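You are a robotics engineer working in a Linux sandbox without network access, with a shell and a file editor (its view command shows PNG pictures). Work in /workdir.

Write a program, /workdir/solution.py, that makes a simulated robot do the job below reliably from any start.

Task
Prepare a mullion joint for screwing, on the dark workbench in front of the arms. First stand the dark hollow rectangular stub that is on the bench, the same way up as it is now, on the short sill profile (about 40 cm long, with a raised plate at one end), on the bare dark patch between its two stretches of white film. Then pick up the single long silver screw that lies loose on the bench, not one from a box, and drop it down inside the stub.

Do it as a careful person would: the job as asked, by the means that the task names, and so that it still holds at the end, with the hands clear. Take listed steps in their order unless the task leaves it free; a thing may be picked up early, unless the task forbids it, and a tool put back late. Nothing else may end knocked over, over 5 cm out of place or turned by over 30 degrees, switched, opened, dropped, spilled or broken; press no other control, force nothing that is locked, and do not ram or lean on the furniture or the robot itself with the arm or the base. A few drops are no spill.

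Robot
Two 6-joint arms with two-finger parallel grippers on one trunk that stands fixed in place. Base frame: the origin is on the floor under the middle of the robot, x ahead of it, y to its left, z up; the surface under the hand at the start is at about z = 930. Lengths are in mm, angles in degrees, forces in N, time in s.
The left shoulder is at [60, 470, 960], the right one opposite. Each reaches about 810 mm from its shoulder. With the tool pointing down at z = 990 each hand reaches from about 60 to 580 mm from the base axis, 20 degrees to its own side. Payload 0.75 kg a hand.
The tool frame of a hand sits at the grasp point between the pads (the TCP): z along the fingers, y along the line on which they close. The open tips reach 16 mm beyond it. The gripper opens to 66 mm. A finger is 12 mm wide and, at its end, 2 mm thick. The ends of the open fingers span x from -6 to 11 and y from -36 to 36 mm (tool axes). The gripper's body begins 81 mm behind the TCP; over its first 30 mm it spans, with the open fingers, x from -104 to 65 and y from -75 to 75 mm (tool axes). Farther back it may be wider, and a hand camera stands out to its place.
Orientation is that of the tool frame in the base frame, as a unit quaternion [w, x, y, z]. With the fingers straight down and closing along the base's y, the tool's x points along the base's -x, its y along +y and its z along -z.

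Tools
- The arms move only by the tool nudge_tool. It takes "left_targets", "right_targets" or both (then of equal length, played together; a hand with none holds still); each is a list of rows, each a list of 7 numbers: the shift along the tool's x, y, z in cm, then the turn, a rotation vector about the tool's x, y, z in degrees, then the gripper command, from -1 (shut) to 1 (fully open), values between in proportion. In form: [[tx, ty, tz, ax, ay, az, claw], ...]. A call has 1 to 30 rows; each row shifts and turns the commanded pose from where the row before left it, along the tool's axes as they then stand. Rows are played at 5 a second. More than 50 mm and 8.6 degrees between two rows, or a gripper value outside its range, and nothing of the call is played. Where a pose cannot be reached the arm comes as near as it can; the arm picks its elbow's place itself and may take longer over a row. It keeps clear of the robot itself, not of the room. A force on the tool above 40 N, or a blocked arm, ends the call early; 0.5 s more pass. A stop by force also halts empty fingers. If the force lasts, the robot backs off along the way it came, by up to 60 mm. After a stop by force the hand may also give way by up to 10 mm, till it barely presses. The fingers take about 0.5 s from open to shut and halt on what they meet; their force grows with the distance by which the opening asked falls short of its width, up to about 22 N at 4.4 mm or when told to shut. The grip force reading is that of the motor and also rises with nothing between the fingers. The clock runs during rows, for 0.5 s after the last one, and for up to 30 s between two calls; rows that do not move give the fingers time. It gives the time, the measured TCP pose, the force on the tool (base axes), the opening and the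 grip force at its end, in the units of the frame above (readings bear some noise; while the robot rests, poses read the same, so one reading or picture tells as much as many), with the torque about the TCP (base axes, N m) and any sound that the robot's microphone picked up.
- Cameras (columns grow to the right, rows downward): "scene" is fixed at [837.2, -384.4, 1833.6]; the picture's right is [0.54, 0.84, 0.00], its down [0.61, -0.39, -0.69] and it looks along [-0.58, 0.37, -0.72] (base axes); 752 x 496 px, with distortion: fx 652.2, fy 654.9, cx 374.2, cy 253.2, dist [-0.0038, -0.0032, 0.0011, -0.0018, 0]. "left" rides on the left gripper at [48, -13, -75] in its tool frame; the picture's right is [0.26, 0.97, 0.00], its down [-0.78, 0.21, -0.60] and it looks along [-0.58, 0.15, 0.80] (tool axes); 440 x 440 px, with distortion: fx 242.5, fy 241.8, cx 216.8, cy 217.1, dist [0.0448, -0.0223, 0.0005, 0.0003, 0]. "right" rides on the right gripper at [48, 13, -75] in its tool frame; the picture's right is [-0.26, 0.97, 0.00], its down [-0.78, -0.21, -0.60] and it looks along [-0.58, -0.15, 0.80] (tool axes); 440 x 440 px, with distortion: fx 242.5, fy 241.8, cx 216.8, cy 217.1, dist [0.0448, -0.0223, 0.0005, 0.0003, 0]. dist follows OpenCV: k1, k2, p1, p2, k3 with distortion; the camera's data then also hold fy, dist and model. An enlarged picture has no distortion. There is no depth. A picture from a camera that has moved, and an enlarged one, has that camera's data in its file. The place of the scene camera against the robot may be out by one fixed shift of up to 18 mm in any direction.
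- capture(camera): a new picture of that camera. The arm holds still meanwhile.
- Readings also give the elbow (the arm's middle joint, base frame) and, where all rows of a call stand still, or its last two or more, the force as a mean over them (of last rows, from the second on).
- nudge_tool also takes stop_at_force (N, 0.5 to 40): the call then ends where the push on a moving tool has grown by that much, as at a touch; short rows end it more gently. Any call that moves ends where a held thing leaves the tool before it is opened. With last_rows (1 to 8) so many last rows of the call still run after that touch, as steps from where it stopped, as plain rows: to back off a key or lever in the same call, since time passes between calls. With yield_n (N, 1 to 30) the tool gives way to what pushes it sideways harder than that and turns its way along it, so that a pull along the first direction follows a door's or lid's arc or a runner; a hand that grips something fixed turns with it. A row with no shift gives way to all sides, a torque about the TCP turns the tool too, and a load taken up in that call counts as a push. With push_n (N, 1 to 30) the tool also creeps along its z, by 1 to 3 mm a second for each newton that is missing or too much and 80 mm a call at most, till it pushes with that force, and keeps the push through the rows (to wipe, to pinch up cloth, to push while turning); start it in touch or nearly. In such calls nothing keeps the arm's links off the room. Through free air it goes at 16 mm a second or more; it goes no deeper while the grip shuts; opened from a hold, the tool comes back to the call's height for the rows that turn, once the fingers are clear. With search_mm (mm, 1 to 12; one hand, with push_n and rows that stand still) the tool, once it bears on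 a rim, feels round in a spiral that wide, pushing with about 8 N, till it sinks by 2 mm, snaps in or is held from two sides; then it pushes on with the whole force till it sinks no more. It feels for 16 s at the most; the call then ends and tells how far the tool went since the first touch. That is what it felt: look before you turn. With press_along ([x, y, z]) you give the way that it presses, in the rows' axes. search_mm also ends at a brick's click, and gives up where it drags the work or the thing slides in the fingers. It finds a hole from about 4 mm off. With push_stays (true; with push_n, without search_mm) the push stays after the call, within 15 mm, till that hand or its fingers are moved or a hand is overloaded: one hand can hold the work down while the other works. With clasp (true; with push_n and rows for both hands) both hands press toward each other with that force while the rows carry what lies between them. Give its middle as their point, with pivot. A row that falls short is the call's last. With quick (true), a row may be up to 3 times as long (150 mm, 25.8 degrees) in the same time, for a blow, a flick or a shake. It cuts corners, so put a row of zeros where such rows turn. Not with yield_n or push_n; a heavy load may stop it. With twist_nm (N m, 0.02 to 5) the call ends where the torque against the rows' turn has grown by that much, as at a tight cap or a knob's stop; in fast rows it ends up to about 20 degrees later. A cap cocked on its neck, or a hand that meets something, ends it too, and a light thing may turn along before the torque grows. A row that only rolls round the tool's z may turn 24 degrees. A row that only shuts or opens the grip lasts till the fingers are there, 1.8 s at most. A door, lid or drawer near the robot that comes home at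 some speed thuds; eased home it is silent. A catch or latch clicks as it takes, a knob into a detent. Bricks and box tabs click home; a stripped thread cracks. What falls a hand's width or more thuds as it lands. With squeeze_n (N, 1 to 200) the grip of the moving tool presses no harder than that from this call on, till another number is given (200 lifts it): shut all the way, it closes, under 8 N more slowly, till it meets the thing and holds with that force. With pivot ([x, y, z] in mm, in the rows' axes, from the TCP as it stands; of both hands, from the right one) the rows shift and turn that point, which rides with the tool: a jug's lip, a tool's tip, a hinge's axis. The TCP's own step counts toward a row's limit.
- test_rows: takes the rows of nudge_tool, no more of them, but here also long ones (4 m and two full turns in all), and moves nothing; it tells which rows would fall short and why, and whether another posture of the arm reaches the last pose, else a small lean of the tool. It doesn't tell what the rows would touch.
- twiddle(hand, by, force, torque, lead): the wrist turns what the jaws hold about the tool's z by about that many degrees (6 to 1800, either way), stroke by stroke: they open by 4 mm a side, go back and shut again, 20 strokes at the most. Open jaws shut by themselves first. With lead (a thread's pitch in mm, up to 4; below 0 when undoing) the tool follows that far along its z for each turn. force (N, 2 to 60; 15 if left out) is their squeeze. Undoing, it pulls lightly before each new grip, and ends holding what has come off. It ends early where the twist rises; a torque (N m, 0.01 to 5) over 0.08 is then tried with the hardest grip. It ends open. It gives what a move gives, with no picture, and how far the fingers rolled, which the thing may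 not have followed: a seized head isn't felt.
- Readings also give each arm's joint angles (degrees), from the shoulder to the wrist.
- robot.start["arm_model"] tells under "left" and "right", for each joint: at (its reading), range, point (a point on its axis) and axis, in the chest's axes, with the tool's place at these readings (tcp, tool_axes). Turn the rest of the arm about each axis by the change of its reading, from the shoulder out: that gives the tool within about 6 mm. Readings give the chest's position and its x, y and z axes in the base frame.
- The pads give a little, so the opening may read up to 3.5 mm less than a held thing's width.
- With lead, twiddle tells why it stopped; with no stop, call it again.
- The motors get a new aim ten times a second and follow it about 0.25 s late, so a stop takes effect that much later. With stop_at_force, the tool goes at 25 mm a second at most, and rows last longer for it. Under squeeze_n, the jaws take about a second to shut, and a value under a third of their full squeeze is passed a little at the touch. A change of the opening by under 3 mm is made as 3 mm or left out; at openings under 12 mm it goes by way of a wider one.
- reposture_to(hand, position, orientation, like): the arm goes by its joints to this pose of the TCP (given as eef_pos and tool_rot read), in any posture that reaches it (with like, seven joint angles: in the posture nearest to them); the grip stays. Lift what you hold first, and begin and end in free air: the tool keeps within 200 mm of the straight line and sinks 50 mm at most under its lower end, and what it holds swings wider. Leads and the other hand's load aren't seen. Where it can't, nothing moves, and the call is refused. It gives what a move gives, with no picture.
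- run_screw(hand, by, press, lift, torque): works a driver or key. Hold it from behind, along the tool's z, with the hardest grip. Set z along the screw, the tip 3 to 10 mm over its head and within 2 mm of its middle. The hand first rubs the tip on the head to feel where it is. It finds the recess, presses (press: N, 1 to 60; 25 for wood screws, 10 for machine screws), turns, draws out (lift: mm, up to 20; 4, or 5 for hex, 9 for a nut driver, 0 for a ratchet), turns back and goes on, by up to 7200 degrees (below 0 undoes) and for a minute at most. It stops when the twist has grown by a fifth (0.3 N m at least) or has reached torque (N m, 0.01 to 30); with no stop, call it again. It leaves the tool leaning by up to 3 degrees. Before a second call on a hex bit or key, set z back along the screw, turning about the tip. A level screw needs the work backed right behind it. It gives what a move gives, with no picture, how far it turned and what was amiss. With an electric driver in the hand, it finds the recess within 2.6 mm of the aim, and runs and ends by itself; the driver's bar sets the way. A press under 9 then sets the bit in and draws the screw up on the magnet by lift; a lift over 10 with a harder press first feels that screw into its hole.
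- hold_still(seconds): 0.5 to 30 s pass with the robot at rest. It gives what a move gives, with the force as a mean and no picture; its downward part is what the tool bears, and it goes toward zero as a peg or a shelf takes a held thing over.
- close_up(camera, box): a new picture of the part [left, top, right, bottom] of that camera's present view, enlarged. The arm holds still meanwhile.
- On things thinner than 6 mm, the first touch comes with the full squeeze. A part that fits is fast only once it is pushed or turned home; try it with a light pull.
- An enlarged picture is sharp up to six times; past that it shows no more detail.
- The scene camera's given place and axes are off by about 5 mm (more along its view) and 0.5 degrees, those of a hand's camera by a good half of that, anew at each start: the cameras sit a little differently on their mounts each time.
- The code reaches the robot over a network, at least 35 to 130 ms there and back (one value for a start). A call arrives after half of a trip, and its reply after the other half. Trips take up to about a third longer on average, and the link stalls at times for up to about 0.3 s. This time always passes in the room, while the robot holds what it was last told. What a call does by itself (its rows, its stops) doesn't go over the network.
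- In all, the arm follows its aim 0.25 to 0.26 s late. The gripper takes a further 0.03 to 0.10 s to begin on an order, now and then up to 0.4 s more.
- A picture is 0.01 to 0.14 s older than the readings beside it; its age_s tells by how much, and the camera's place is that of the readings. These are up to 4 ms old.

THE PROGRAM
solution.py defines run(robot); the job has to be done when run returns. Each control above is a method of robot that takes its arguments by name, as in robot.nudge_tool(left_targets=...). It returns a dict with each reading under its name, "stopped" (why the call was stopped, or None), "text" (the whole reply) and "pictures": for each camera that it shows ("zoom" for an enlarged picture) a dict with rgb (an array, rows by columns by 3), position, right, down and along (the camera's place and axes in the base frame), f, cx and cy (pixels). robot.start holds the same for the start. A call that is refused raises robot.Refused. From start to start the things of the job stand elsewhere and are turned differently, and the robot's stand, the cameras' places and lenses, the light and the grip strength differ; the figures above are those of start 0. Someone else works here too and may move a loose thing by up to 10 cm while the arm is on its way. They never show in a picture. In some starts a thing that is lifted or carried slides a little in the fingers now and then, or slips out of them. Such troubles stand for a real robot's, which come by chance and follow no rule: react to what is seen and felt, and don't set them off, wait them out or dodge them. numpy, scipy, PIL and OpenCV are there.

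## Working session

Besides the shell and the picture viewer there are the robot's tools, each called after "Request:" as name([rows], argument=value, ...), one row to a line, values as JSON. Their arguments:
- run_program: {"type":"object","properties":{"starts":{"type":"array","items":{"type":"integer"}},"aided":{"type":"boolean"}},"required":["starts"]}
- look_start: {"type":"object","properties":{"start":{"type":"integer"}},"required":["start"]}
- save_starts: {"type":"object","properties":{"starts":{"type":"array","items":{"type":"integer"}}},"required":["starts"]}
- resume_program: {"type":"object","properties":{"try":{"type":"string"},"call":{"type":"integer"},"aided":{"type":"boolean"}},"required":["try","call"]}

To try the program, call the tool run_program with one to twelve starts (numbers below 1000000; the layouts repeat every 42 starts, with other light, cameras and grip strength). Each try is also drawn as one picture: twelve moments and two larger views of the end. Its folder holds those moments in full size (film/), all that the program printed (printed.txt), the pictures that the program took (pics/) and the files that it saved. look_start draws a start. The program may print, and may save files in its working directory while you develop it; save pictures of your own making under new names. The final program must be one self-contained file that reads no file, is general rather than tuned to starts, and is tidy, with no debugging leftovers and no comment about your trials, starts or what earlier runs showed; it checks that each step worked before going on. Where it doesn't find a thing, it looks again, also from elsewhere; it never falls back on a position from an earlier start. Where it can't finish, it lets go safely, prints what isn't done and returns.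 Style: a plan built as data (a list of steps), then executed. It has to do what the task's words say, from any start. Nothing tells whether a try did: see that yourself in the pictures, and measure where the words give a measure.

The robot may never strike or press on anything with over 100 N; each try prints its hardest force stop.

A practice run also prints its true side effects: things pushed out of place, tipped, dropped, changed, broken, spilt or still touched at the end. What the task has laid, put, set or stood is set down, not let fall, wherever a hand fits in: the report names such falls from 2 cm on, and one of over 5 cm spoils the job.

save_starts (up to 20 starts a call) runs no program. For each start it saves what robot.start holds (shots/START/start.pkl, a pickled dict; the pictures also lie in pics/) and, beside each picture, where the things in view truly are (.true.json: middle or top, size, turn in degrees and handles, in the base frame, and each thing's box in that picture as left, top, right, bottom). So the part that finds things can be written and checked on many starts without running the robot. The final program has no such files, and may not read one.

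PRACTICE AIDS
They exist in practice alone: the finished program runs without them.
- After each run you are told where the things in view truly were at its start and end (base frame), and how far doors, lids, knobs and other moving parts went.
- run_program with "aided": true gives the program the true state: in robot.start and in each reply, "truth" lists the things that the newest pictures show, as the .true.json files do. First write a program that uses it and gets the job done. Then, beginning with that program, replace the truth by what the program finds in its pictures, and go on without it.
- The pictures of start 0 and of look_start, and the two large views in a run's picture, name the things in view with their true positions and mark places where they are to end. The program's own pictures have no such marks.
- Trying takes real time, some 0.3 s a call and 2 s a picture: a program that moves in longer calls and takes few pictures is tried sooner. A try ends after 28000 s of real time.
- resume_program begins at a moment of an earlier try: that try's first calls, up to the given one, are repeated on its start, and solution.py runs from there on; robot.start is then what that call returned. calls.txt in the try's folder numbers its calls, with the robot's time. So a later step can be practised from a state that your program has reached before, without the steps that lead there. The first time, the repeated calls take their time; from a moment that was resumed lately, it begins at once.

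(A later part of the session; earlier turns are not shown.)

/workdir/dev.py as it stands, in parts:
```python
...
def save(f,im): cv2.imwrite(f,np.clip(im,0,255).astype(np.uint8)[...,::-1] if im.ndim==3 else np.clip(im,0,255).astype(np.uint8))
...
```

Request:
run_program(starts=[1000,1001,1002,1003,1004,1005,1006,1007,1008,1009,1010,1011])

```text
start 1000: the program ran to its end; ended at 123 s after 68 calls; force stops 0; side effects: none; picture: runs/033_start1000/film.png
truly, at the start (base frame, mm): grey mullion stub middle [403.0, -179.0, 955.0], turned 2.0 degrees; sill profile top top [650.0, -60.0, 975.0], turned 180.0 degrees; long screw middle [505.0, -240.0, 934.0], turned -33.0 degrees; grey mullion stub bore top [399.0, -179.0, 930.0], turned 2.0 degrees; rear sill screw middle [650.0, -310.0, 964.0], turned 180.0 degrees; front sill screw middle [650.0, -250.0, 964.0], turned 180.0 degrees; short sill profile middle [650.0, -150.0, 952.0], turned 180.0 degrees
truly, at the end (base frame, mm): grey mullion stub middle [655.0, -44.0, 1000.0], turned 14.0 degrees; sill profile top top [650.0, -60.0, 975.0], turned 180.0 degrees; long screw middle [664.0, -40.0, 977.0], turned -34.0 degrees; grey air screwdriver direction switch middle [660.0, -490.0, 953.0], slid to 0.0 (shut 0.0, open 12.0); rear sill screw middle [650.0, -310.0, 964.0], turned 180.0 degrees; scrap tin middle [660.0, -630.0, 960.0], turned -180.0 degrees
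truly, parts that move: grey air screwdriver direction switch slides from 0 (shut) to 12 (open) mm: 0 at the start, 0 to 0 on the way, 0 at the end; grey air screwdriver spindle turns from 0 (shut) to 360 (open) degrees: 0 at the start, 0 to 0 on the way, 0 at the end; sill end channel slides from 0 (shut) to 20 (open) mm: 9 at the start, 9 to 9 on the way, 9 at the end; grey air screwdriver trigger slides from 0 (shut) to 6 (open) mm: -0 at the start, -0 to -0 on the way, -0 at the end; spray bottle trigger turns from 0 (shut) to 20 (open) degrees: -0 at the start, -0 to -0 on the way, -0 at the end; second connector screw turns from 0 (shut) to 1800 (open) degrees: 1800 at the start, 1800 to 1800 on the way, 1800 at the end; second connector near cheek slides from 0 (shut) to 3 (open) mm: 3.2 at the start, 3.2 to 3.2 on the way, 3.2 at the end; second connector screw shank slides from 0 (shut) to 4 (open) mm: 4 at the start, 4 to 4 on the way, 4 at the end
Done: find the sill and the stub
Done: have the stub the right way up
Done: stand the stub on the bare patch
Done: find the screw
Done: drop the screw into the stub
Done: see the screw lie inside the stub
Done: take the hands clear

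start 1001: the program ran to its end; ended at 298 s after 167 calls; force stops 0; side effects: none; picture: runs/033_start1001/film.png
truly, at the start (base frame, mm): grey mullion stub middle [439.0, 11.0, 955.0], turned 40.0 degrees; sill profile top top [650.0, 40.0, 975.0], turned 180.0 degrees; long screw middle [519.0, -131.0, 934.0], turned -81.0 degrees; grey mullion stub bore top [436.0, 8.0, 930.0], turned 40.0 degrees; sill end channel middle [648.0, 153.0, 959.0], slid to 9.0 (shut 0.0, open 20.0); front sill screw middle [650.0, -150.0, 964.0], turned 180.0 degrees; short sill profile middle [650.0, -50.0, 952.0], turned 180.0 degrees; rear sill screw middle [650.0, -210.0, 964.0], turned 180.0 degrees
truly, at the end (base frame, mm): grey mullion stub middle [650.0, 52.0, 1000.0], turned 164.0 degrees; sill profile top top [650.0, 40.0, 975.0], turned 180.0 degrees; long screw middle [646.0, 50.0, 979.0], turned -17.0 degrees; grey mullion stub bore top [653.0, 51.0, 975.0], turned 164.0 degrees; scrap tin middle [660.0, -530.0, 960.0], turned 180.0 degrees; grey air screwdriver direction switch middle [660.0, -390.0, 953.0], slid to 0.0 (shut 0.0, open 12.0)
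truly, parts that move: sill end channel slides from 0 (shut) to 20 (open) mm: 9 at the start, 9 to 9 on the way, 9 at the end; grey air screwdriver direction switch slides from 0 (shut) to 12 (open) mm: 0 at the start, 0 to 0 on the way, 0 at the end; grey air screwdriver spindle turns from 0 (shut) to 360 (open) degrees: 0 at the start, 0 to 0 on the way, 0 at the end; grey air screwdriver trigger slides from 0 (shut) to 6 (open) mm: -0 at the start, -0 to -0 on the way, -0 at the end; spray bottle trigger turns from 0 (shut) to 20 (open) degrees: -0 at the start, -0 to -0 on the way, -0 at the end; second connector far cheek slides from 0 (shut) to 3 (open) mm: 3.2 at the start, 3.2 to 3.2 on the way, 3.2 at the end; second connector near cheek slides from 0 (shut) to 3 (open) mm: 3.2 at the start, 3.2 to 3.2 on the way, 3.2 at the end; second connector screw turns from 0 (shut) to 1800 (open) degrees: 1800 at the start, 1800 to 1800 on the way, 1800 at the end
Done: find the sill and the stub
Done: have the stub the right way up
Done: stand the stub on the bare patch
Done: find the screw
Done: drop the screw into the stub
Done: see the screw lie inside the stub
Done: take the hands clear

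start 1002: the program ran to its end; ended at 107 s after 69 calls; force stops 0; side effects: none; picture: runs/033_start1002/film.png
truly, at the start (base frame, mm): grey mullion stub middle [420.0, 311.0, 955.0], turned 101.0 degrees; sill profile top top [550.0, 240.0, 975.0], turned 180.0 degrees; long screw middle [407.0, 59.0, 934.0], turned 129.0 degrees; grey mullion stub bore top [421.0, 307.0, 930.0], turned 101.0 degrees; black-topped battery middle [575.0, -473.0, 953.0], turned -95.0 degrees; scrap tin middle [560.0, -330.0, 960.0], turned -180.0 degrees; sill end channel middle [548.0, 354.0, 959.0], slid to 9.0 (shut 0.0, open 20.0); short sill profile middle [550.0, 150.0, 952.0], turned 180.0 degrees; battery charger plug middle [690.0, -637.0, 1060.0], turned -180.0 degrees
truly, at the end (base frame, mm): grey mullion stub middle [549.0, 258.0, 1000.0], turned 1.0 degrees; sill profile top top [550.0, 240.0, 975.0], turned 180.0 degrees; long screw middle [551.0, 257.0, 979.0], turned -180.0 degrees; grey mullion stub bore top [545.0, 258.0, 975.0], turned 1.0 degrees; black-topped battery middle [575.0, -473.0, 953.0], turned -95.0 degrees; sill end channel middle [548.0, 354.0, 959.0], slid to 9.0 (shut 0.0, open 20.0); scrap tin middle [560.0, -330.0, 960.0], turned -180.0 degrees; second connector screw middle [630.0, 500.0, 959.0], turned to 1800.0 degrees (shut 0.0, open 1800.0); second connector far cheek middle [630.0, 481.0, 947.0], slid to 3.2 (shut 0.0, open 3.0); second connector near cheek middle [630.0, 519.0, 947.0], slid to 3.2 (shut 0.0, open 3.0); mullion connector middle [630.0, 500.0, 945.0], turned 180.0 degrees; hand screwdriver middle [645.0, 649.0, 945.0], turned -12.0 degrees; battery charger plug middle [690.0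, -637.0, 1060.0], turned -180.0 degrees
truly, parts that move: sill end channel slides from 0 (shut) to 20 (open) mm: 9 at the start, 9 to 9 on the way, 9 at the end; second connector screw turns from 0 (shut) to 1800 (open) degrees: 1800 at the start, 1800 to 1800 on the way, 1800 at the end; second connector far cheek slides from 0 (shut) to 3 (open) mm: 3.2 at the start, 3.2 to 3.2 on the way, 3.2 at the end; second connector near cheek slides from 0 (shut) to 3 (open) mm: 3.2 at the start, 3.2 to 3.2 on the way, 3.2 at the end; grey air screwdriver spindle turns from 0 (shut) to 360 (open) degrees: 0 at the start, 0 to 0 on the way, 0 at the end; grey air screwdriver trigger slides from 0 (shut) to 6 (open) mm: -0 at the start, -0 to -0 on the way, -0 at the end; grey air screwdriver direction switch slides from 0 (shut) to 12 (open) mm: 0 at the start, 0 to 0 on the way, 0 at the end; spray bottle trigger turns from 0 (shut) to 20 (open) degrees: -0 at the start, -0 to -0 on the way, -0 at the end
Done: find the sill and the stub
Done: have the stub the right way up
Done: stand the stub on the bare patch
Done: find the screw
Done: drop the screw into the stub
Done: see the screw lie inside the stub
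Done: take the hands clear

start 1003: the program ran to its end; ended at 120 s after 69 calls; force stops 0; side effects: none; picture: runs/033_start1003/film.png
truly, at the start (base frame, mm): grey mullion stub middle [322.0, 125.0, 955.0], turned 86.0 degrees; sill profile top top [550.0, 140.0, 975.0], turned 180.0 degrees; long screw middle [417.0, -62.0, 934.0], turned 172.0 degrees; grey mullion stub bore top [322.0, 121.0, 930.0], turned 86.0 degrees; sill end channel middle [548.0, 254.0, 959.0], slid to 9.0 (shut 0.0, open 20.0); scrap tin middle [560.0, -430.0, 960.0], turned -180.0 degrees; aluminium scrap middle [560.0, -430.0, 939.0], turned -90.0 degrees; aluminium scrap middle [560.0, -411.0, 939.0], turned -90.0 degrees; short sill profile middle [550.0, 50.0, 952.0], turned 180.0 degrees; black-topped battery middle [575.0, -573.0, 953.0], turned -95.0 degrees; grey air screwdriver middle [673.0, -259.0, 947.0], turned 90.0 degrees; second connector far cheek middle [630.0, 381.0, 947.0], slid to 3.2 (shut 0.0, open 3.0); second connector screw middle [630.0, 400.0, 959.0], turned to 1800.0 degrees (shut 0.0, open 1800.0); mullion connector middle [630.0, 400.0, 945.0], turned 180.0 degrees
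truly, at the end (base frame, mm): grey mullion stub middle [550.0, 157.0, 1000.0], turned 180.0 degrees; sill profile top top [550.0, 140.0, 975.0], turned 180.0 degrees; long screw middle [552.0, 159.0, 979.0], turned -179.0 degrees; grey mullion stub bore top [554.0, 157.0, 975.0], turned 180.0 degrees; scrap tin middle [560.0, -430.0, 960.0], turned -180.0 degrees; aluminium scrap middle [560.0, -430.0, 939.0], turned -90.0 degrees; aluminium scrap middle [560.0, -411.0, 939.0], turned -90.0 degrees; black-topped battery middle [575.0, -573.0, 953.0], turned -95.0 degrees; hand screwdriver middle [645.0, 549.0, 945.0], turned -12.0 degrees; sill end channel middle [548.0, 254.0, 959.0], slid to 9.0 (shut 0.0, open 20.0); second connector screw middle [630.0, 400.0, 959.0], turned to 1800.0 degrees (shut 0.0, open 1800.0); second connector near cheek middle [630.0, 419.0, 947.0], slid to 3.2 (shut 0.0, open 3.0); mullion connector middle [630.0, 400.0, 945.0], turned 180.0 degrees; second connector far cheek middle [630.0, 381.0, 947.0], slid to 3.2 (shut 0.0, open 3.0); grey air screwdriver middle [673.0, -259.0, 947.0], turned 90.0 degrees
truly, parts that move: sill end channel slides from 0 (shut) to 20 (open) mm: 9 at the start, 9 to 9 on the way, 9 at the end; second connector far cheek slides from 0 (shut) to 3 (open) mm: 3.2 at the start, 3.2 to 3.2 on the way, 3.2 at the end; second connector screw turns from 0 (shut) to 1800 (open) degrees: 1800 at the start, 1800 to 1800 on the way, 1800 at the end; second connector near cheek slides from 0 (shut) to 3 (open) mm: 3.2 at the start, 3.2 to 3.2 on the way, 3.2 at the end; grey air screwdriver direction switch slides from 0 (shut) to 12 (open) mm: 0 at the start, 0 to 0 on the way, 0 at the end; grey air screwdriver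 trigger slides from 0 (shut) to 6 (open) mm: -0 at the start, -0 to -0 on the way, -0 at the end
Done: find the sill and the stub
Done: have the stub the right way up
Done: stand the stub on the bare patch
Done: find the screw
Done: drop the screw into the stub
Done: see the screw lie inside the stub
Done: take the hands clear

start 1004: the program ran to its end; ended at 249 s after 141 calls; force stops 0; side effects: none; picture: runs/033_start1004/film.png
truly, at the start (base frame, mm): grey mullion stub middle [349.0, 84.0, 955.0], turned 83.0 degrees; sill profile top top [600.0, 90.0, 975.0], turned 180.0 degrees; long screw middle [457.0, -122.0, 934.0], turned 76.0 degrees; grey mullion stub bore top [349.0, 80.0, 930.0], turned 83.0 degrees; front sill screw middle [600.0, -100.0, 964.0], turned 180.0 degrees; sill end channel middle [598.0, 203.0, 959.0], slid to 9.0 (shut 0.0, open 20.0); short sill profile middle [600.0, 0.0, 952.0], turned 180.0 degrees; grey air screwdriver spindle middle [635.0, -219.0, 951.0], turned to 0.0 degrees (shut 0.0, open 360.0)
truly, at the end (base frame, mm): grey mullion stub middle [602.0, 101.0, 1000.0], turned 174.0 degrees; sill profile top top [600.0, 90.0, 975.0], turned 180.0 degrees; long screw middle [611.0, 105.0, 979.0], turned 177.0 degrees; scrap tin middle [610.0, -480.0, 960.0], turned 180.0 degrees; hand screwdriver middle [695.0, 499.0, 945.0], turned -12.0 degrees; grey air screwdriver direction switch middle [610.0, -340.0, 953.0], slid to 0.0 (shut 0.0, open 12.0); black-topped battery middle [624.0, -624.0, 953.0], turned -95.0 degrees; second connector screw middle [680.0, 350.0, 959.0], turned to 1800.0 degrees (shut 0.0, open 1800.0); second connector near cheek middle [680.0, 368.0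, 947.0], slid to 3.2 (shut 0.0, open 3.0); sill end channel middle [598.0, 203.0, 959.0], slid to 9.0 (shut 0.0, open 20.0)
truly, parts that move: sill end channel slides from 0 (shut) to 20 (open) mm: 9 at the start, 9 to 9 on the way, 9 at the end; grey air screwdriver spindle turns from 0 (shut) to 360 (open) degrees: 0 at the start, 0 to 0 on the way, 0 at the end; second connector screw turns from 0 (shut) to 1800 (open) degrees: 1800 at the start, 1800 to 1800 on the way, 1800 at the end; grey air screwdriver direction switch slides from 0 (shut) to 12 (open) mm: 0 at the start, 0 to 0 on the way, 0 at the end; second connector far cheek slides from 0 (shut) to 3 (open) mm: 3.2 at the start, 3.2 to 3.2 on the way, 3.2 at the end; second connector near cheek slides from 0 (shut) to 3 (open) mm: 3.2 at the start, 3.2 to 3.2 on the way, 3.2 at the end; grey air screwdriver trigger slides from 0 (shut) to 6 (open) mm: -0 at the start, -0 to -0 on the way, -0 at the end; spray bottle trigger turns from 0 (shut) to 20 (open) degrees: -0 at the start, -0 to -0 on the way, -0 at the end
Done: find the sill and the stub
Done: have the stub the right way up
Done: stand the stub on the bare patch
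Done: find the screw
Done: drop the screw into the stub
Done: see the screw lie inside the stub
Done: take the hands clear

start 1005: the program ran to its end; ended at 272 s after 159 calls; force stops 0; side effects: none; picture: runs/033_start1005/film.png
truly, at the start (base frame, mm): grey mullion stub middle [437.0, 105.0, 955.0], turned 136.0 degrees; sill profile top top [650.0, 40.0, 975.0], turned 180.0 degrees; long screw middle [548.0, -170.0, 934.0], turned 112.0 degrees; grey mullion stub bore top [440.0, 102.0, 930.0], turned 136.0 degrees; scrap tin middle [660.0, -530.0, 960.0], turned -180.0 degrees; grey air screwdriver direction switch middle [660.0, -390.0, 953.0], slid to 0.0 (shut 0.0, open 12.0); aluminium scrap middle [660.0, -549.0, 939.0], turned -90.0 degrees; sill end channel middle [648.0, 154.0, 959.0], slid to 9.0 (shut 0.0, open 20.0)
truly, at the end (base frame, mm): grey mullion stub middle [649.0, 56.0, 1000.0], turned 164.0 degrees; sill profile top top [650.0, 40.0, 975.0], turned 180.0 degrees; long screw middle [661.0, 54.0, 979.0], turned 165.0 degrees; grey mullion stub bore top [653.0, 55.0, 975.0], turned 164.0 degrees; grey air screwdriver direction switch middle [660.0, -390.0, 953.0], slid to 0.0 (shut 0.0, open 12.0); scrap tin middle [660.0, -530.0, 960.0], turned -180.0 degrees; aluminium scrap middle [660.0, -549.0, 939.0], turned -90.0 degrees
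truly, parts that move: grey air screwdriver direction switch slides from 0 (shut) to 12 (open) mm: 0 at the start, 0 to 0 on the way, 0 at the end; sill end channel slides from 0 (shut) to 20 (open) mm: 9 at the start, 9 to 9 on the way, 9 at the end; second connector far cheek slides from 0 (shut) to 3 (open) mm: 3.2 at the start, 3.2 to 3.2 on the way, 3.2 at the end; grey air screwdriver spindle turns from 0 (shut) to 360 (open) degrees: 0 at the start, 0 to 0 on the way, 0 at the end; grey air screwdriver trigger slides from 0 (shut) to 6 (open) mm: -0 at the start, -0 to -0 on the way, -0 at the end; second connector screw turns from 0 (shut) to 1800 (open) degrees: 1800 at the start, 1800 to 1800 on the way, 1800 at the end; second connector near cheek slides from 0 (shut) to 3 (open) mm: 3.2 at the start, 3.2 to 3.2 on the way, 3.2 at the end; spray bottle trigger turns from 0 (shut) to 20 (open) degrees: -0 at the start, -0 to -0 on the way, -0 at the end
Done: find the sill and the stub
Done: have the stub the right way up
Done: stand the stub on the bare patch
Done: find the screw
Done: drop the screw into the stub
Done: see the screw lie inside the stub
Done: take the hands clear

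start 1006: the program ran to its end; ended at 96 s after 63 calls; force stops 0; side effects: none; picture: runs/033_start1006/film.png
truly, at the start (base frame, mm): grey mullion stub middle [386.0, 283.0, 955.0], turned 147.0 degrees; sill profile top top [550.0, 240.0, 975.0], turned 180.0 degrees; long screw middle [403.0, 60.0, 934.0], turned -13.0 degrees; grey mullion stub bore top [389.0, 281.0, 930.0], turned 147.0 degrees; sill end channel middle [548.0, 354.0, 959.0], slid to 9.0 (shut 0.0, open 20.0); black-topped battery middle [575.0, -473.0, 953.0], turned -95.0 degrees; scrap tin middle [560.0, -330.0, 960.0], turned -180.0 degrees; aluminium scrap middle [560.0, -330.0, 939.0], turned -90.0 degrees; aluminium scrap middle [560.0, -311.0, 939.0], turned -90.0 degrees; short sill profile middle [550.0, 150.0, 952.0], turned 180.0 degrees; second connector far cheek middle [630.0, 481.0, 947.0], slid to 3.2 (shut 0.0, open 3.0); front sill screw middle [550.0, 50.0, 964.0], turned 180.0 degrees; second connector screw middle [630.0, 500.0, 959.0], turned to 1800.0 degrees (shut 0.0, open 1800.0); battery charger plug middle [690.0, -637.0, 1060.0], turned -180.0 degrees; grey air screwdriver direction switch middle [560.0, -190.0, 953.0], slid to 0.0 (shut 0.0, open 12.0); mullion connector middle [630.0, 500.0, 945.0], turned 180.0 degrees
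truly, at the end (base frame, mm): grey mullion stub middle [551.0, 255.0, 1000.0], turned -180.0 degrees; sill profile top top [550.0, 240.0, 975.0], turned 180.0 degrees; long screw middle [549.0, 254.0, 979.0], turned 1.0 degrees; grey mullion stub bore top [555.0, 255.0, 975.0], turned -180.0 degrees; black-topped battery middle [575.0, -473.0, 953.0], turned -95.0 degrees; sill end channel middle [548.0, 354.0, 959.0], slid to 9.0 (shut 0.0, open 20.0); scrap tin middle [560.0, -330.0, 960.0], turned -180.0 degrees; aluminium scrap middle [560.0, -330.0, 939.0], turned -90.0 degrees; aluminium scrap middle [560.0, -311.0, 939.0], turned -90.0 degrees; second connector screw middle [630.0, 500.0, 959.0], turned to 1800.0 degrees (shut 0.0, open 1800.0); second connector far cheek middle [630.0, 481.0, 947.0], slid to 3.2 (shut 0.0, open 3.0); second connector near cheek middle [630.0, 519.0, 947.0], slid to 3.2 (shut 0.0, open 3.0); mullion connector middle [630.0, 500.0, 945.0], turned 180.0 degrees; hand screwdriver middle [645.0, 649.0, 945.0], turned -12.0 degrees; battery charger plug middle [690.0, -637.0, 1060.0], turned -180.0 degrees; grey air screwdriver direction switch middle [560.0, -190.0, 953.0], slid to 0.0 (shut 0.0, open 12.0)
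truly, parts that move: sill end channel slides from 0 (shut) to 20 (open) mm: 9 at the start, 9 to 9 on the way, 9 at the end; second connector far cheek slides from 0 (shut) to 3 (open) mm: 3.2 at the start, 3.2 to 3.2 on the way, 3.2 at the end; second connector screw turns from 0 (shut) to 1800 (open) degrees: 1800 at the start, 1800 to 1800 on the way, 1800 at the end; grey air screwdriver direction switch slides from 0 (shut) to 12 (open) mm: 0 at the start, 0 to 0 on the way, 0 at the end; second connector near cheek slides from 0 (shut) to 3 (open) mm: 3.2 at the start, 3.2 to 3.2 on the way, 3.2 at the end; grey air screwdriver spindle turns from 0 (shut) to 360 (open) degrees: 0 at the start, 0 to 0 on the way, 0 at the end; grey air screwdriver trigger slides from 0 (shut) to 6 (open) mm: -0 at the start, -0 to -0 on the way, -0 at the end
Done: find the sill and the stub
Done: have the stub the right way up
Done: stand the stub on the bare patch
Done: find the screw
Done: drop the screw into the stub
Done: see the screw lie inside the stub
Done: take the hands clear

start 1007: the program ran to its end; ended at 236 s after 146 calls; force stops 0; side effects: none; picture: runs/033_start1007/film.png
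truly, at the start (base frame, mm): grey mullion stub middle [408.0, 101.0, 955.0], turned -77.0 degrees; sill profile top top [550.0, 140.0, 975.0], turned 180.0 degrees; long screw middle [398.0, -55.0, 934.0], turned 26.0 degrees; scrap tin middle [560.0, -430.0, 960.0], turned -180.0 degrees; sill end channel middle [548.0, 254.0, 959.0], slid to 9.0 (shut 0.0, open 20.0); black-topped battery middle [575.0, -573.0, 953.0], turned -95.0 degrees; short sill profile middle [550.0, 50.0, 952.0], turned 180.0 degrees; front sill screw middle [550.0, -50.0, 964.0], turned 180.0 degrees; grey air screwdriver middle [673.0, -259.0, 947.0], turned 90.0 degrees; second connector far cheek middle [630.0, 381.0, 947.0], slid to 3.2 (shut 0.0, open 3.0); rear sill screw middle [550.0, -110.0, 964.0], turned 180.0 degrees; second connector screw middle [630.0, 400.0, 959.0], turned to 1800.0 degrees (shut 0.0, open 1800.0)
truly, at the end (base frame, mm): grey mullion stub middle [555.0, 156.0, 1000.0], turned 0.0 degrees; sill profile top top [550.0, 140.0, 975.0], turned 180.0 degrees; long screw middle [557.0, 158.0, 979.0], turned 166.0 degrees; grey mullion stub bore top [551.0, 156.0, 975.0], turned 0.0 degrees; scrap tin middle [560.0, -430.0, 960.0], turned -180.0 degrees; black-topped battery middle [575.0, -573.0, 953.0], turned -95.0 degrees; hand screwdriver middle [645.0, 549.0, 945.0], turned -12.0 degrees; sill end channel middle [548.0, 254.0, 959.0], slid to 9.0 (shut 0.0, open 20.0); second connector screw middle [630.0, 400.0, 959.0], turned to 1800.0 degrees (shut 0.0, open 1800.0); second connector near cheek middle [630.0, 419.0, 947.0], slid to 3.2 (shut 0.0, open 3.0); mullion connector middle [630.0, 400.0, 945.0], turned 180.0 degrees; second connector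 far cheek middle [630.0, 381.0, 947.0], slid to 3.2 (shut 0.0, open 3.0); grey air screwdriver middle [673.0, -259.0, 947.0], turned 90.0 degrees
truly, parts that move: sill end channel slides from 0 (shut) to 20 (open) mm: 9 at the start, 9 to 9 on the way, 9 at the end; second connector far cheek slides from 0 (shut) to 3 (open) mm: 3.2 at the start, 3.2 to 3.2 on the way, 3.2 at the end; second connector screw turns from 0 (shut) to 1800 (open) degrees: 1800 at the start, 1800 to 1800 on the way, 1800 at the end; second connector near cheek slides from 0 (shut) to 3 (open) mm: 3.2 at the start, 3.2 to 3.2 on the way, 3.2 at the end; grey air screwdriver direction switch slides from 0 (shut) to 12 (open) mm: 0 at the start, 0 to 0 on the way, 0 at the end; grey air screwdriver trigger slides from 0 (shut) to 6 (open) mm: -0 at the start, -0 to -0 on the way, -0 at the end; spray bottle trigger turns from 0 (shut) to 20 (open) degrees: -0 at the start, -0 to -0 on the way, -0 at the end; grey air screwdriver spindle turns from 0 (shut) to 360 (open) degrees: 0 at the start, 0 to 0 on the way, 0 at the end
Trying to stand the stub on the bare patch: stopped in row 21 (left hand): the held thing left the tool; the commanded pose is now the measured one
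Trying to stand the stub on the bare patch: stopped in row 14 (left hand): the held thing left the tool; the commanded pose is now the measured one
Done: find the sill and the stub
Done: have the stub the right way up
Done: stand the stub on the bare patch
Done: find the screw
Done: drop the screw into the stub
Done: see the screw lie inside the stub
Done: take the hands clear

start 1008: the program ran to its end; ended at 102 s after 64 calls; force stops 0; side effects: none; picture: runs/033_start1008/film.png
truly, at the start (base frame, mm): grey mullion stub middle [367.0, 192.0, 955.0], turned 106.0 degrees; sill profile top top [550.0, 240.0, 975.0], turned 180.0 degrees; long screw middle [442.0, 63.0, 934.0], turned -80.0 degrees; grey mullion stub bore top [368.0, 188.0, 930.0], turned 106.0 degrees; sill end channel middle [548.0, 354.0, 959.0], slid to 9.0 (shut 0.0, open 20.0); black-topped battery middle [575.0, -473.0, 953.0], turned -95.0 degrees; short sill profile middle [550.0, 150.0, 952.0], turned 180.0 degrees; scrap tin middle [560.0, -330.0, 960.0], turned -180.0 degrees; front sill screw middle [550.0, 50.0, 964.0], turned 180.0 degrees; grey air screwdriver direction switch middle [560.0, -190.0, 953.0], slid to 0.0 (shut 0.0, open 12.0); rear sill screw middle [550.0, -10.0, 964.0], turned 180.0 degrees; battery charger plug middle [690.0, -637.0, 1060.0], turned -180.0 degrees; second connector far cheek middle [630.0, 481.0, 947.0], slid to 3.2 (shut 0.0, open 3.0); second connector screw middle [630.0, 500.0, 959.0], turned to 1800.0 degrees (shut 0.0, open 1800.0)
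truly, at the end (base frame, mm): grey mullion stub middle [549.0, 256.0, 1000.0], turned -179.0 degrees; sill profile top top [550.0, 240.0, 975.0], turned 180.0 degrees; long screw middle [545.0, 256.0, 979.0], turned 2.0 degrees; grey mullion stub bore top [553.0, 256.0, 975.0], turned -179.0 degrees; black-topped battery middle [575.0, -473.0, 953.0], turned -95.0 degrees; sill end channel middle [548.0, 354.0, 959.0], slid to 9.0 (shut 0.0, open 20.0); scrap tin middle [560.0, -330.0, 960.0], turned -180.0 degrees; second connector screw middle [630.0, 500.0, 959.0], turned to 1800.0 degrees (shut 0.0, open 1800.0); second connector far cheek middle [630.0, 481.0, 947.0], slid to 3.2 (shut 0.0, open 3.0); second connector near cheek middle [630.0, 519.0, 947.0], slid to 3.2 (shut 0.0, open 3.0); mullion connector middle [630.0, 500.0, 945.0], turned 180.0 degrees; hand screwdriver middle [645.0, 649.0, 945.0], turned -12.0 degrees; grey air screwdriver direction switch middle [560.0, -190.0, 953.0], slid to 0.0 (shut 0.0, open 12.0); battery charger plug middle [690.0, -637.0, 1060.0], turned -180.0 degrees
truly, parts that move: sill end channel slides from 0 (shut) to 20 (open) mm: 9 at the start, 9 to 9 on the way, 9 at the end; grey air screwdriver direction switch slides from 0 (shut) to 12 (open) mm: 0 at the start, 0 to 0 on the way, 0 at the end; second connector far cheek slides from 0 (shut) to 3 (open) mm: 3.2 at the start, 3.2 to 3.2 on the way, 3.2 at the end; second connector screw turns from 0 (shut) to 1800 (open) degrees: 1800 at the start, 1800 to 1800 on the way, 1800 at the end; second connector near cheek slides from 0 (shut) to 3 (open) mm: 3.2 at the start, 3.2 to 3.2 on the way, 3.2 at the end; grey air screwdriver spindle turns from 0 (shut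) to 360 (open) degrees: 0 at the start, 0 to 0 on the way, 0 at the end; grey air screwdriver trigger slides from 0 (shut) to 6 (open) mm: -0 at the start, -0 to -0 on the way, -0 at the end; spray bottle trigger turns from 0 (shut) to 20 (open) degrees: -0 at the start, -0 to -0 on the way, -0 at the end
Done: find the sill and the stub
Done: have the stub the right way up
Done: stand the stub on the bare patch
Done: find the screw
Done: drop the screw into the stub
Done: see the screw lie inside the stub
Done: take the hands clear

start 1009: the program ran to its end; ended at 120 s after 76 calls; force stops 0; side effects: none; picture: runs/033_start1009/film.png
truly, at the start (base frame, mm): grey mullion stub middle [392.0, 305.0, 955.0], turned 10.0 degrees; sill profile top top [550.0, 240.0, 975.0], turned 180.0 degrees; long screw middle [414.0, 65.0, 934.0], turned 79.0 degrees; grey mullion stub bore top [388.0, 304.0, 930.0], turned 10.0 degrees; black-topped battery middle [575.0, -473.0, 953.0], turned -95.0 degrees; sill end channel middle [548.0, 354.0, 959.0], slid to 9.0 (shut 0.0, open 20.0); scrap tin middle [560.0, -330.0, 960.0], turned -180.0 degrees; aluminium scrap middle [560.0, -349.0, 939.0], turned -90.0 degrees; aluminium scrap middle [560.0, -330.0, 939.0], turned -90.0 degrees; aluminium scrap middle [560.0, -311.0, 939.0], turned -90.0 degrees; short sill profile middle [550.0, 150.0, 952.0], turned 180.0 degrees; battery charger plug middle [690.0, -637.0, 1060.0], turned -180.0 degrees; grey air screwdriver direction switch middle [560.0, -190.0, 953.0], slid to 0.0 (shut 0.0, open 12.0); front sill screw middle [550.0, 50.0, 964.0], turned 180.0 degrees
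truly, at the end (base frame, mm): grey mullion stub middle [553.0, 255.0, 1000.0], turned 0.0 degrees; sill profile top top [550.0, 240.0, 975.0], turned 180.0 degrees; long screw middle [556.0, 254.0, 979.0], turned 179.0 degrees; grey mullion stub bore top [549.0, 255.0, 975.0], turned 0.0 degrees; black-topped battery middle [575.0, -473.0, 953.0], turned -95.0 degrees; sill end channel middle [548.0, 354.0, 959.0], slid to 9.0 (shut 0.0, open 20.0); scrap tin middle [560.0, -330.0, 960.0], turned -180.0 degrees; aluminium scrap middle [560.0, -349.0, 939.0], turned -90.0 degrees; aluminium scrap middle [560.0, -330.0, 939.0], turned -90.0 degrees; aluminium scrap middle [560.0, -311.0, 939.0], turned -90.0 degrees; second connector screw middle [630.0, 500.0, 959.0], turned to 1800.0 degrees (shut 0.0, open 1800.0); second connector far cheek middle [630.0, 481.0, 947.0], slid to 3.2 (shut 0.0, open 3.0); second connector near cheek middle [630.0, 519.0, 947.0], slid to 3.2 (shut 0.0, open 3.0); mullion connector middle [630.0, 500.0, 945.0], turned 180.0 degrees; hand screwdriver middle [645.0, 649.0, 945.0], turned -12.0 degrees; battery charger plug middle [690.0, -637.0, 1060.0], turned -180.0 degrees
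truly, parts that move: sill end channel slides from 0 (shut) to 20 (open) mm: 9 at the start, 9 to 9 on the way, 9 at the end; grey air screwdriver direction switch slides from 0 (shut) to 12 (open) mm: 0 at the start, 0 to 0 on the way, 0 at the end; second connector screw turns from 0 (shut) to 1800 (open) degrees: 1800 at the start, 1800 to 1800 on the way, 1800 at the end; second connector far cheek slides from 0 (shut) to 3 (open) mm: 3.2 at the start, 3.2 to 3.2 on the way, 3.2 at the end; second connector near cheek slides from 0 (shut) to 3 (open) mm: 3.2 at the start, 3.2 to 3.2 on the way, 3.2 at the end; grey air screwdriver spindle turns from 0 (shut) to 360 (open) degrees: 0 at the start, 0 to 0 on the way, 0 at the end; grey air screwdriver trigger slides from 0 (shut) to 6 (open) mm: -0 at the start, -0 to -0 on the way, -0 at the end
Trying to stand the stub on the bare patch: stopped in row 17 (left hand): the held thing left the tool; the commanded pose is now the measured one
Done: find the sill and the stub
Done: have the stub the right way up
Done: stand the stub on the bare patch
Done: find the screw
Done: drop the screw into the stub
Done: see the screw lie inside the stub
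Done: take the hands clear

start 1010: the program ran to its end; ended at 172 s after 88 calls; force stops 0; side effects: none; picture: runs/033_start1010/film.png
truly, at the start (base frame, mm): grey mullion stub middle [306.0, 92.0, 955.0], turned -41.0 degrees; sill profile top top [550.0, 40.0, 975.0], turned 180.0 degrees; long screw middle [394.0, -137.0, 934.0], turned 20.0 degrees; grey mullion stub bore top [303.0, 94.0, 930.0], turned -41.0 degrees; front sill screw middle [550.0, -150.0, 964.0], turned 180.0 degrees; short sill profile middle [550.0, -50.0, 952.0], turned 180.0 degrees; sill end channel middle [548.0, 153.0, 959.0], slid to 9.0 (shut 0.0, open 20.0); rear sill screw middle [550.0, -210.0, 964.0], turned 180.0 degrees; grey air screwdriver spindle middle [585.0, -269.0, 951.0], turned to 0.0 degrees (shut 0.0, open 360.0)
truly, at the end (base frame, mm): grey mullion stub middle [556.0, 53.0, 1000.0], turned -10.0 degrees; sill profile top top [550.0, 40.0, 975.0], turned 180.0 degrees; long screw middle [568.0, 60.0, 979.0], turned 9.0 degrees; grey mullion stub bore top [552.0, 54.0, 975.0], turned -10.0 degrees; scrap tin middle [560.0, -530.0, 960.0], turned 180.0 degrees; grey air screwdriver direction switch middle [560.0, -390.0, 953.0], slid to 0.0 (shut 0.0, open 12.0); hand screwdriver middle [645.0, 449.0, 945.0], turned -12.0 degrees; grey air screwdriver middle [673.0, -359.0, 947.0], turned 90.0 degrees; black-topped battery middle [574.0, -674.0, 953.0], turned -95.0 degrees; grey air screwdriver trigger middle [624.0, -357.0, 950.0], slid to -0.0 (shut 0.0, open 6.0); rear sill screw middle [550.0, -210.0, 964.0], turned 180.0 degrees; second connector near cheek middle [630.0, 318.0, 947.0], slid to 3.2 (shut 0.0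, open 3.0); second connector screw middle [630.0, 300.0, 959.0], turned to 1800.0 degrees (shut 0.0, open 1800.0); mullion connector middle [630.0, 300.0, 945.0], turned 180.0 degrees; second connector far cheek middle [630.0, 281.0, 947.0], slid to 3.2 (shut 0.0, open 3.0)
truly, parts that move: sill end channel slides from 0 (shut) to 20 (open) mm: 9 at the start, 9 to 9 on the way, 9 at the end; grey air screwdriver spindle turns from 0 (shut) to 360 (open) degrees: 0 at the start, 0 to 0 on the way, 0 at the end; second connector screw turns from 0 (shut) to 1800 (open) degrees: 1800 at the start, 1800 to 1800 on the way, 1800 at the end; second connector near cheek slides from 0 (shut) to 3 (open) mm: 3.2 at the start, 3.2 to 3.2 on the way, 3.2 at the end; second connector far cheek slides from 0 (shut) to 3 (open) mm: 3.2 at the start, 3.2 to 3.2 on the way, 3.2 at the end; grey air screwdriver trigger slides from 0 (shut) to 6 (open) mm: -0 at the start, -0 to -0 on the way, -0 at the end; grey air screwdriver direction switch slides from 0 (shut) to 12 (open) mm: 0 at the start, 0 to 0 on the way, 0 at the end; spray bottle trigger turns from 0 (shut) to 20 (open) degrees: -0 at the start, -0 to -0 on the way, -0 at the end
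Done: find the sill and the stub
Done: have the stub the right way up
Done: stand the stub on the bare patch
Done: find the screw
Done: drop the screw into the stub
Done: see the screw lie inside the stub
Done: take the hands clear

start 1011: the program ran to its end; ended at 122 s after 74 calls; force stops 0; side effects: none; picture: runs/033_start1011/film.png
truly, at the start (base frame, mm): grey mullion stub middle [406.0, 83.0, 955.0], turned 70.0 degrees; sill profile top top [600.0, 190.0, 975.0], turned 180.0 degrees; long screw middle [490.0, 0.0, 934.0], turned 25.0 degrees; grey mullion stub bore top [405.0, 79.0, 930.0], turned 70.0 degrees; scrap tin middle [610.0, -380.0, 960.0], turned -180.0 degrees; black-topped battery middle [625.0, -523.0, 953.0], turned -95.0 degrees; sill end channel middle [598.0, 304.0, 959.0], slid to 9.0 (shut 0.0, open 20.0); short sill profile middle [600.0, 100.0, 952.0], turned 180.0 degrees; grey air screwdriver direction switch middle [610.0, -240.0, 953.0], slid to 0.0 (shut 0.0, open 12.0); front sill screw middle [600.0, 0.0, 964.0], turned 180.0 degrees
truly, at the end (base frame, mm): grey mullion stub middle [600.0, 206.0, 1000.0], turned -180.0 degrees; sill profile top top [600.0, 190.0, 975.0], turned 180.0 degrees; long screw middle [595.0, 207.0, 979.0], turned 0.0 degrees; grey mullion stub bore top [604.0, 206.0, 975.0], turned -180.0 degrees; scrap tin middle [610.0, -380.0, 960.0], turned -180.0 degrees; black-topped battery middle [625.0, -523.0, 953.0], turned -95.0 degrees; sill end channel middle [598.0, 304.0, 959.0], slid to 9.0 (shut 0.0, open 20.0); grey air screwdriver direction switch middle [610.0, -240.0, 953.0], slid to 0.0 (shut 0.0, open 12.0); hand screwdriver middle [695.0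, 599.0, 945.0], turned -12.0 degrees; second connector screw middle [680.0, 450.0, 959.0], turned to 1800.0 degrees (shut 0.0, open 1800.0); second connector near cheek middle [680.0, 469.0, 947.0], slid to 3.2 (shut 0.0, open 3.0); second connector far cheek middle [680.0, 431.0, 947.0], slid to 3.2 (shut 0.0, open 3.0); mullion connector middle [680.0, 450.0, 945.0], turned 180.0 degrees
truly, parts that move: sill end channel slides from 0 (shut) to 20 (open) mm: 9 at the start, 9 to 9 on the way, 9 at the end; grey air screwdriver direction switch slides from 0 (shut) to 12 (open) mm: 0 at the start, 0 to 0 on the way, 0 at the end; second connector screw turns from 0 (shut) to 1800 (open) degrees: 1800 at the start, 1800 to 1800 on the way, 1800 at the end; second connector near cheek slides from 0 (shut) to 3 (open) mm: 3.2 at the start, 3.2 to 3.2 on the way, 3.2 at the end; second connector far cheek slides from 0 (shut) to 3 (open) mm: 3.2 at the start, 3.2 to 3.2 on the way, 3.2 at the end; grey air screwdriver spindle turns from 0 (shut) to 360 (open) degrees: 0 at the start, 0 to 0 on the way, 0 at the end; grey air screwdriver trigger slides from 0 (shut) to 6 (open) mm: -0 at the start, -0 to -0 on the way, -0 at the end
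Done: find the sill and the stub
Done: have the stub the right way up
Done: stand the stub on the bare patch
Done: find the screw
Done: drop the screw into the stub
Done: see the screw lie inside the stub
Done: take the hands clear
```

```bash
cd /workdir && cmp solution.py final_v1.py && echo same && ls runs/033_start1000 runs/033_start1000/film && ls runs/033_start1000/pics | tail -8 && cat runs/033_start1007/printed.txt
```

```text
same
runs/033_start1000:
calls.txt
film
film.png
pics
printed.txt
solution.py

runs/033_start1000/film:
00_0s.png
01_6s.png
02_14s.png
03_27s.png
04_41s.png
05_52s.png
06_70s.png
07_81s.png
08_96s.png
09_108s.png
10_116s.png
11_123s.png
072_right.json
072_right.png
073_scene.json
073_scene.png
081_right.json
081_right.png
082_scene.json
082_scene.png
Trying to stand the stub on the bare patch: stopped in row 21 (left hand): the held thing left the tool; the commanded pose is now the measured one
Trying to stand the stub on the bare patch: stopped in row 14 (left hand): the held thing left the tool; the commanded pose is now the measured one
Done: find the sill and the stub
Done: have the stub the right way up
Done: stand the stub on the bare patch
Done: find the screw
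Done: drop the screw into the stub
Done: see the screw lie inside the stub
Done: take the hands clear
```

View /workdir/runs/033_start1007/film.png

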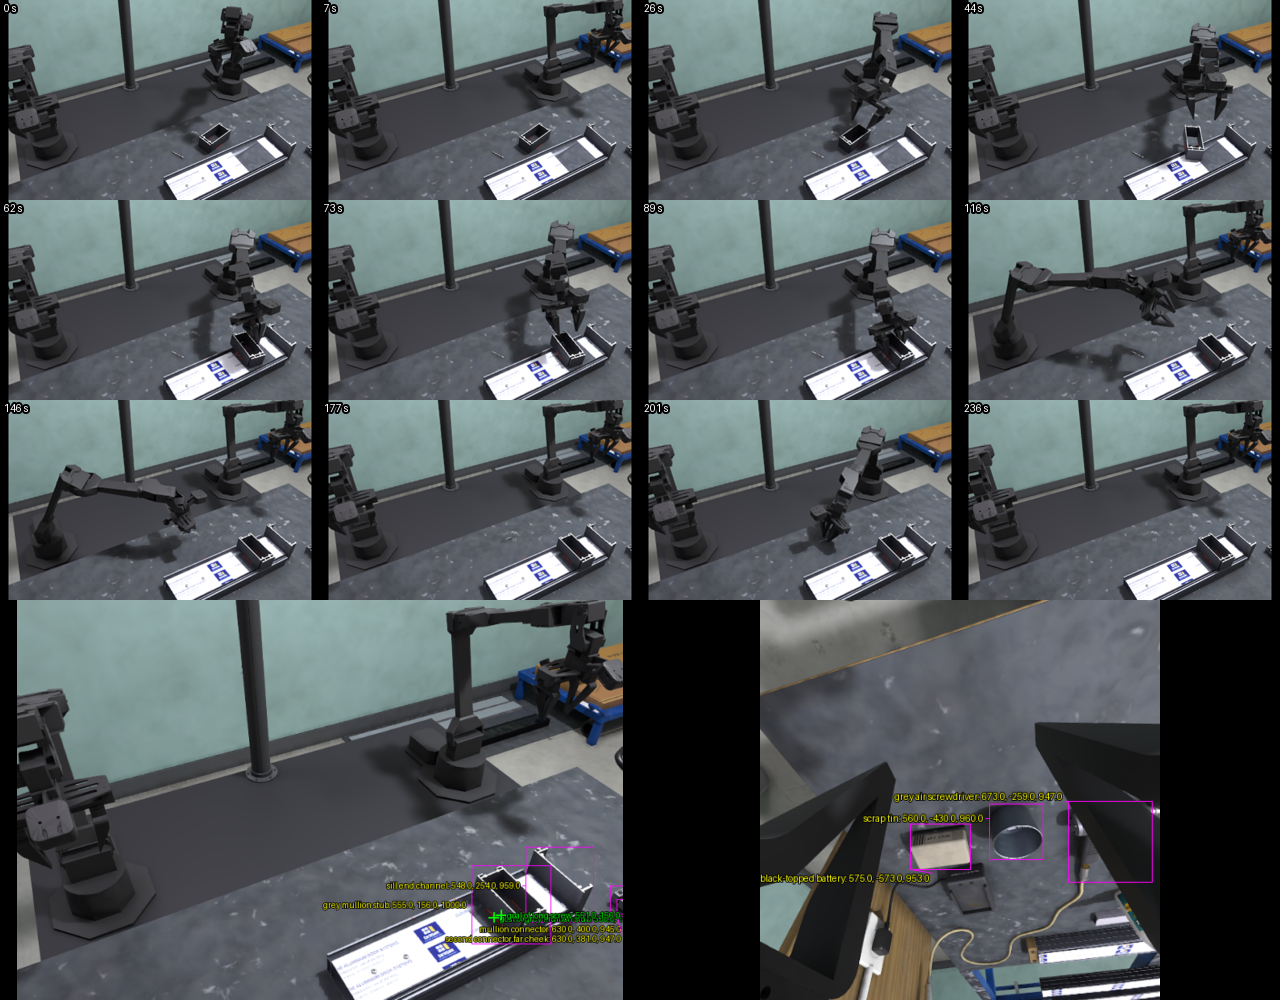

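View /workdir/runs/033_start1000/film.png

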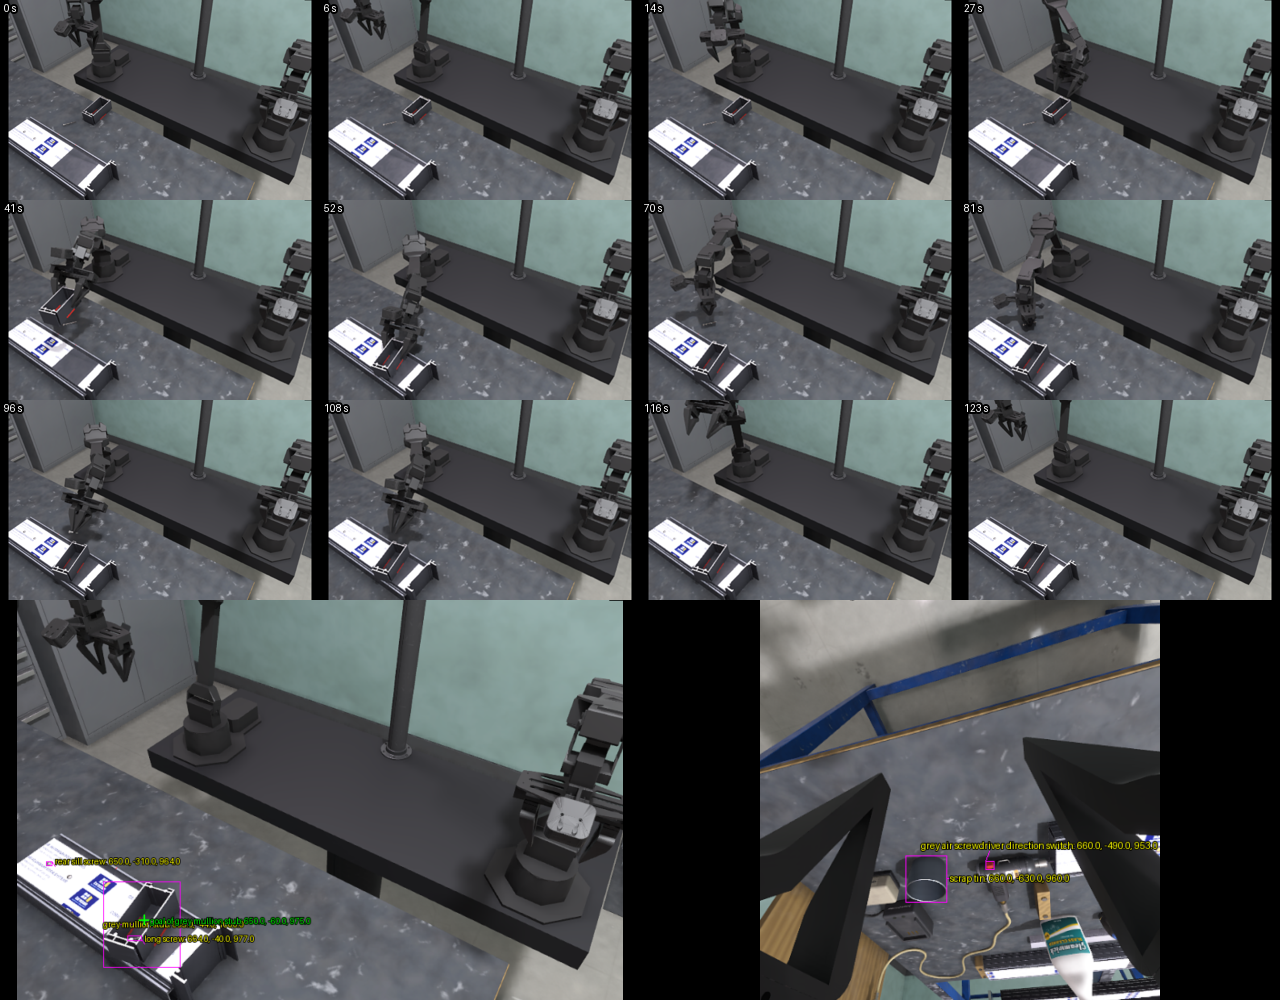

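```bash
cd /workdir && cat > endm.py <<'E'
import sys,glob
from PIL import Image, ImageDraw
ds=sys.argv[2:]
W=Image.new('RGB',(4*330,((len(ds)+3)//4)*330))
for i,d in enumerate(ds):
    p=[f for f in sorted(glob.glob(d+'/pics/*.png')) if f.endswith(('_left.png','_right.png'))][-1]
    im=Image.open(p).convert('RGB').point(lambda v:int(255*(v/255)**0.75)).resize((330,330),Image.LANCZOS)
    ImageDraw.Draw(im).text((4,4),d.split('start')[1],fill=(255,255,0))
    W.paste(im,(330*(i%4),330*(i//4)))
W.save(sys.argv[1])
E
python endm.py end033.png runs/033_start*
```

```text
(no output)
```

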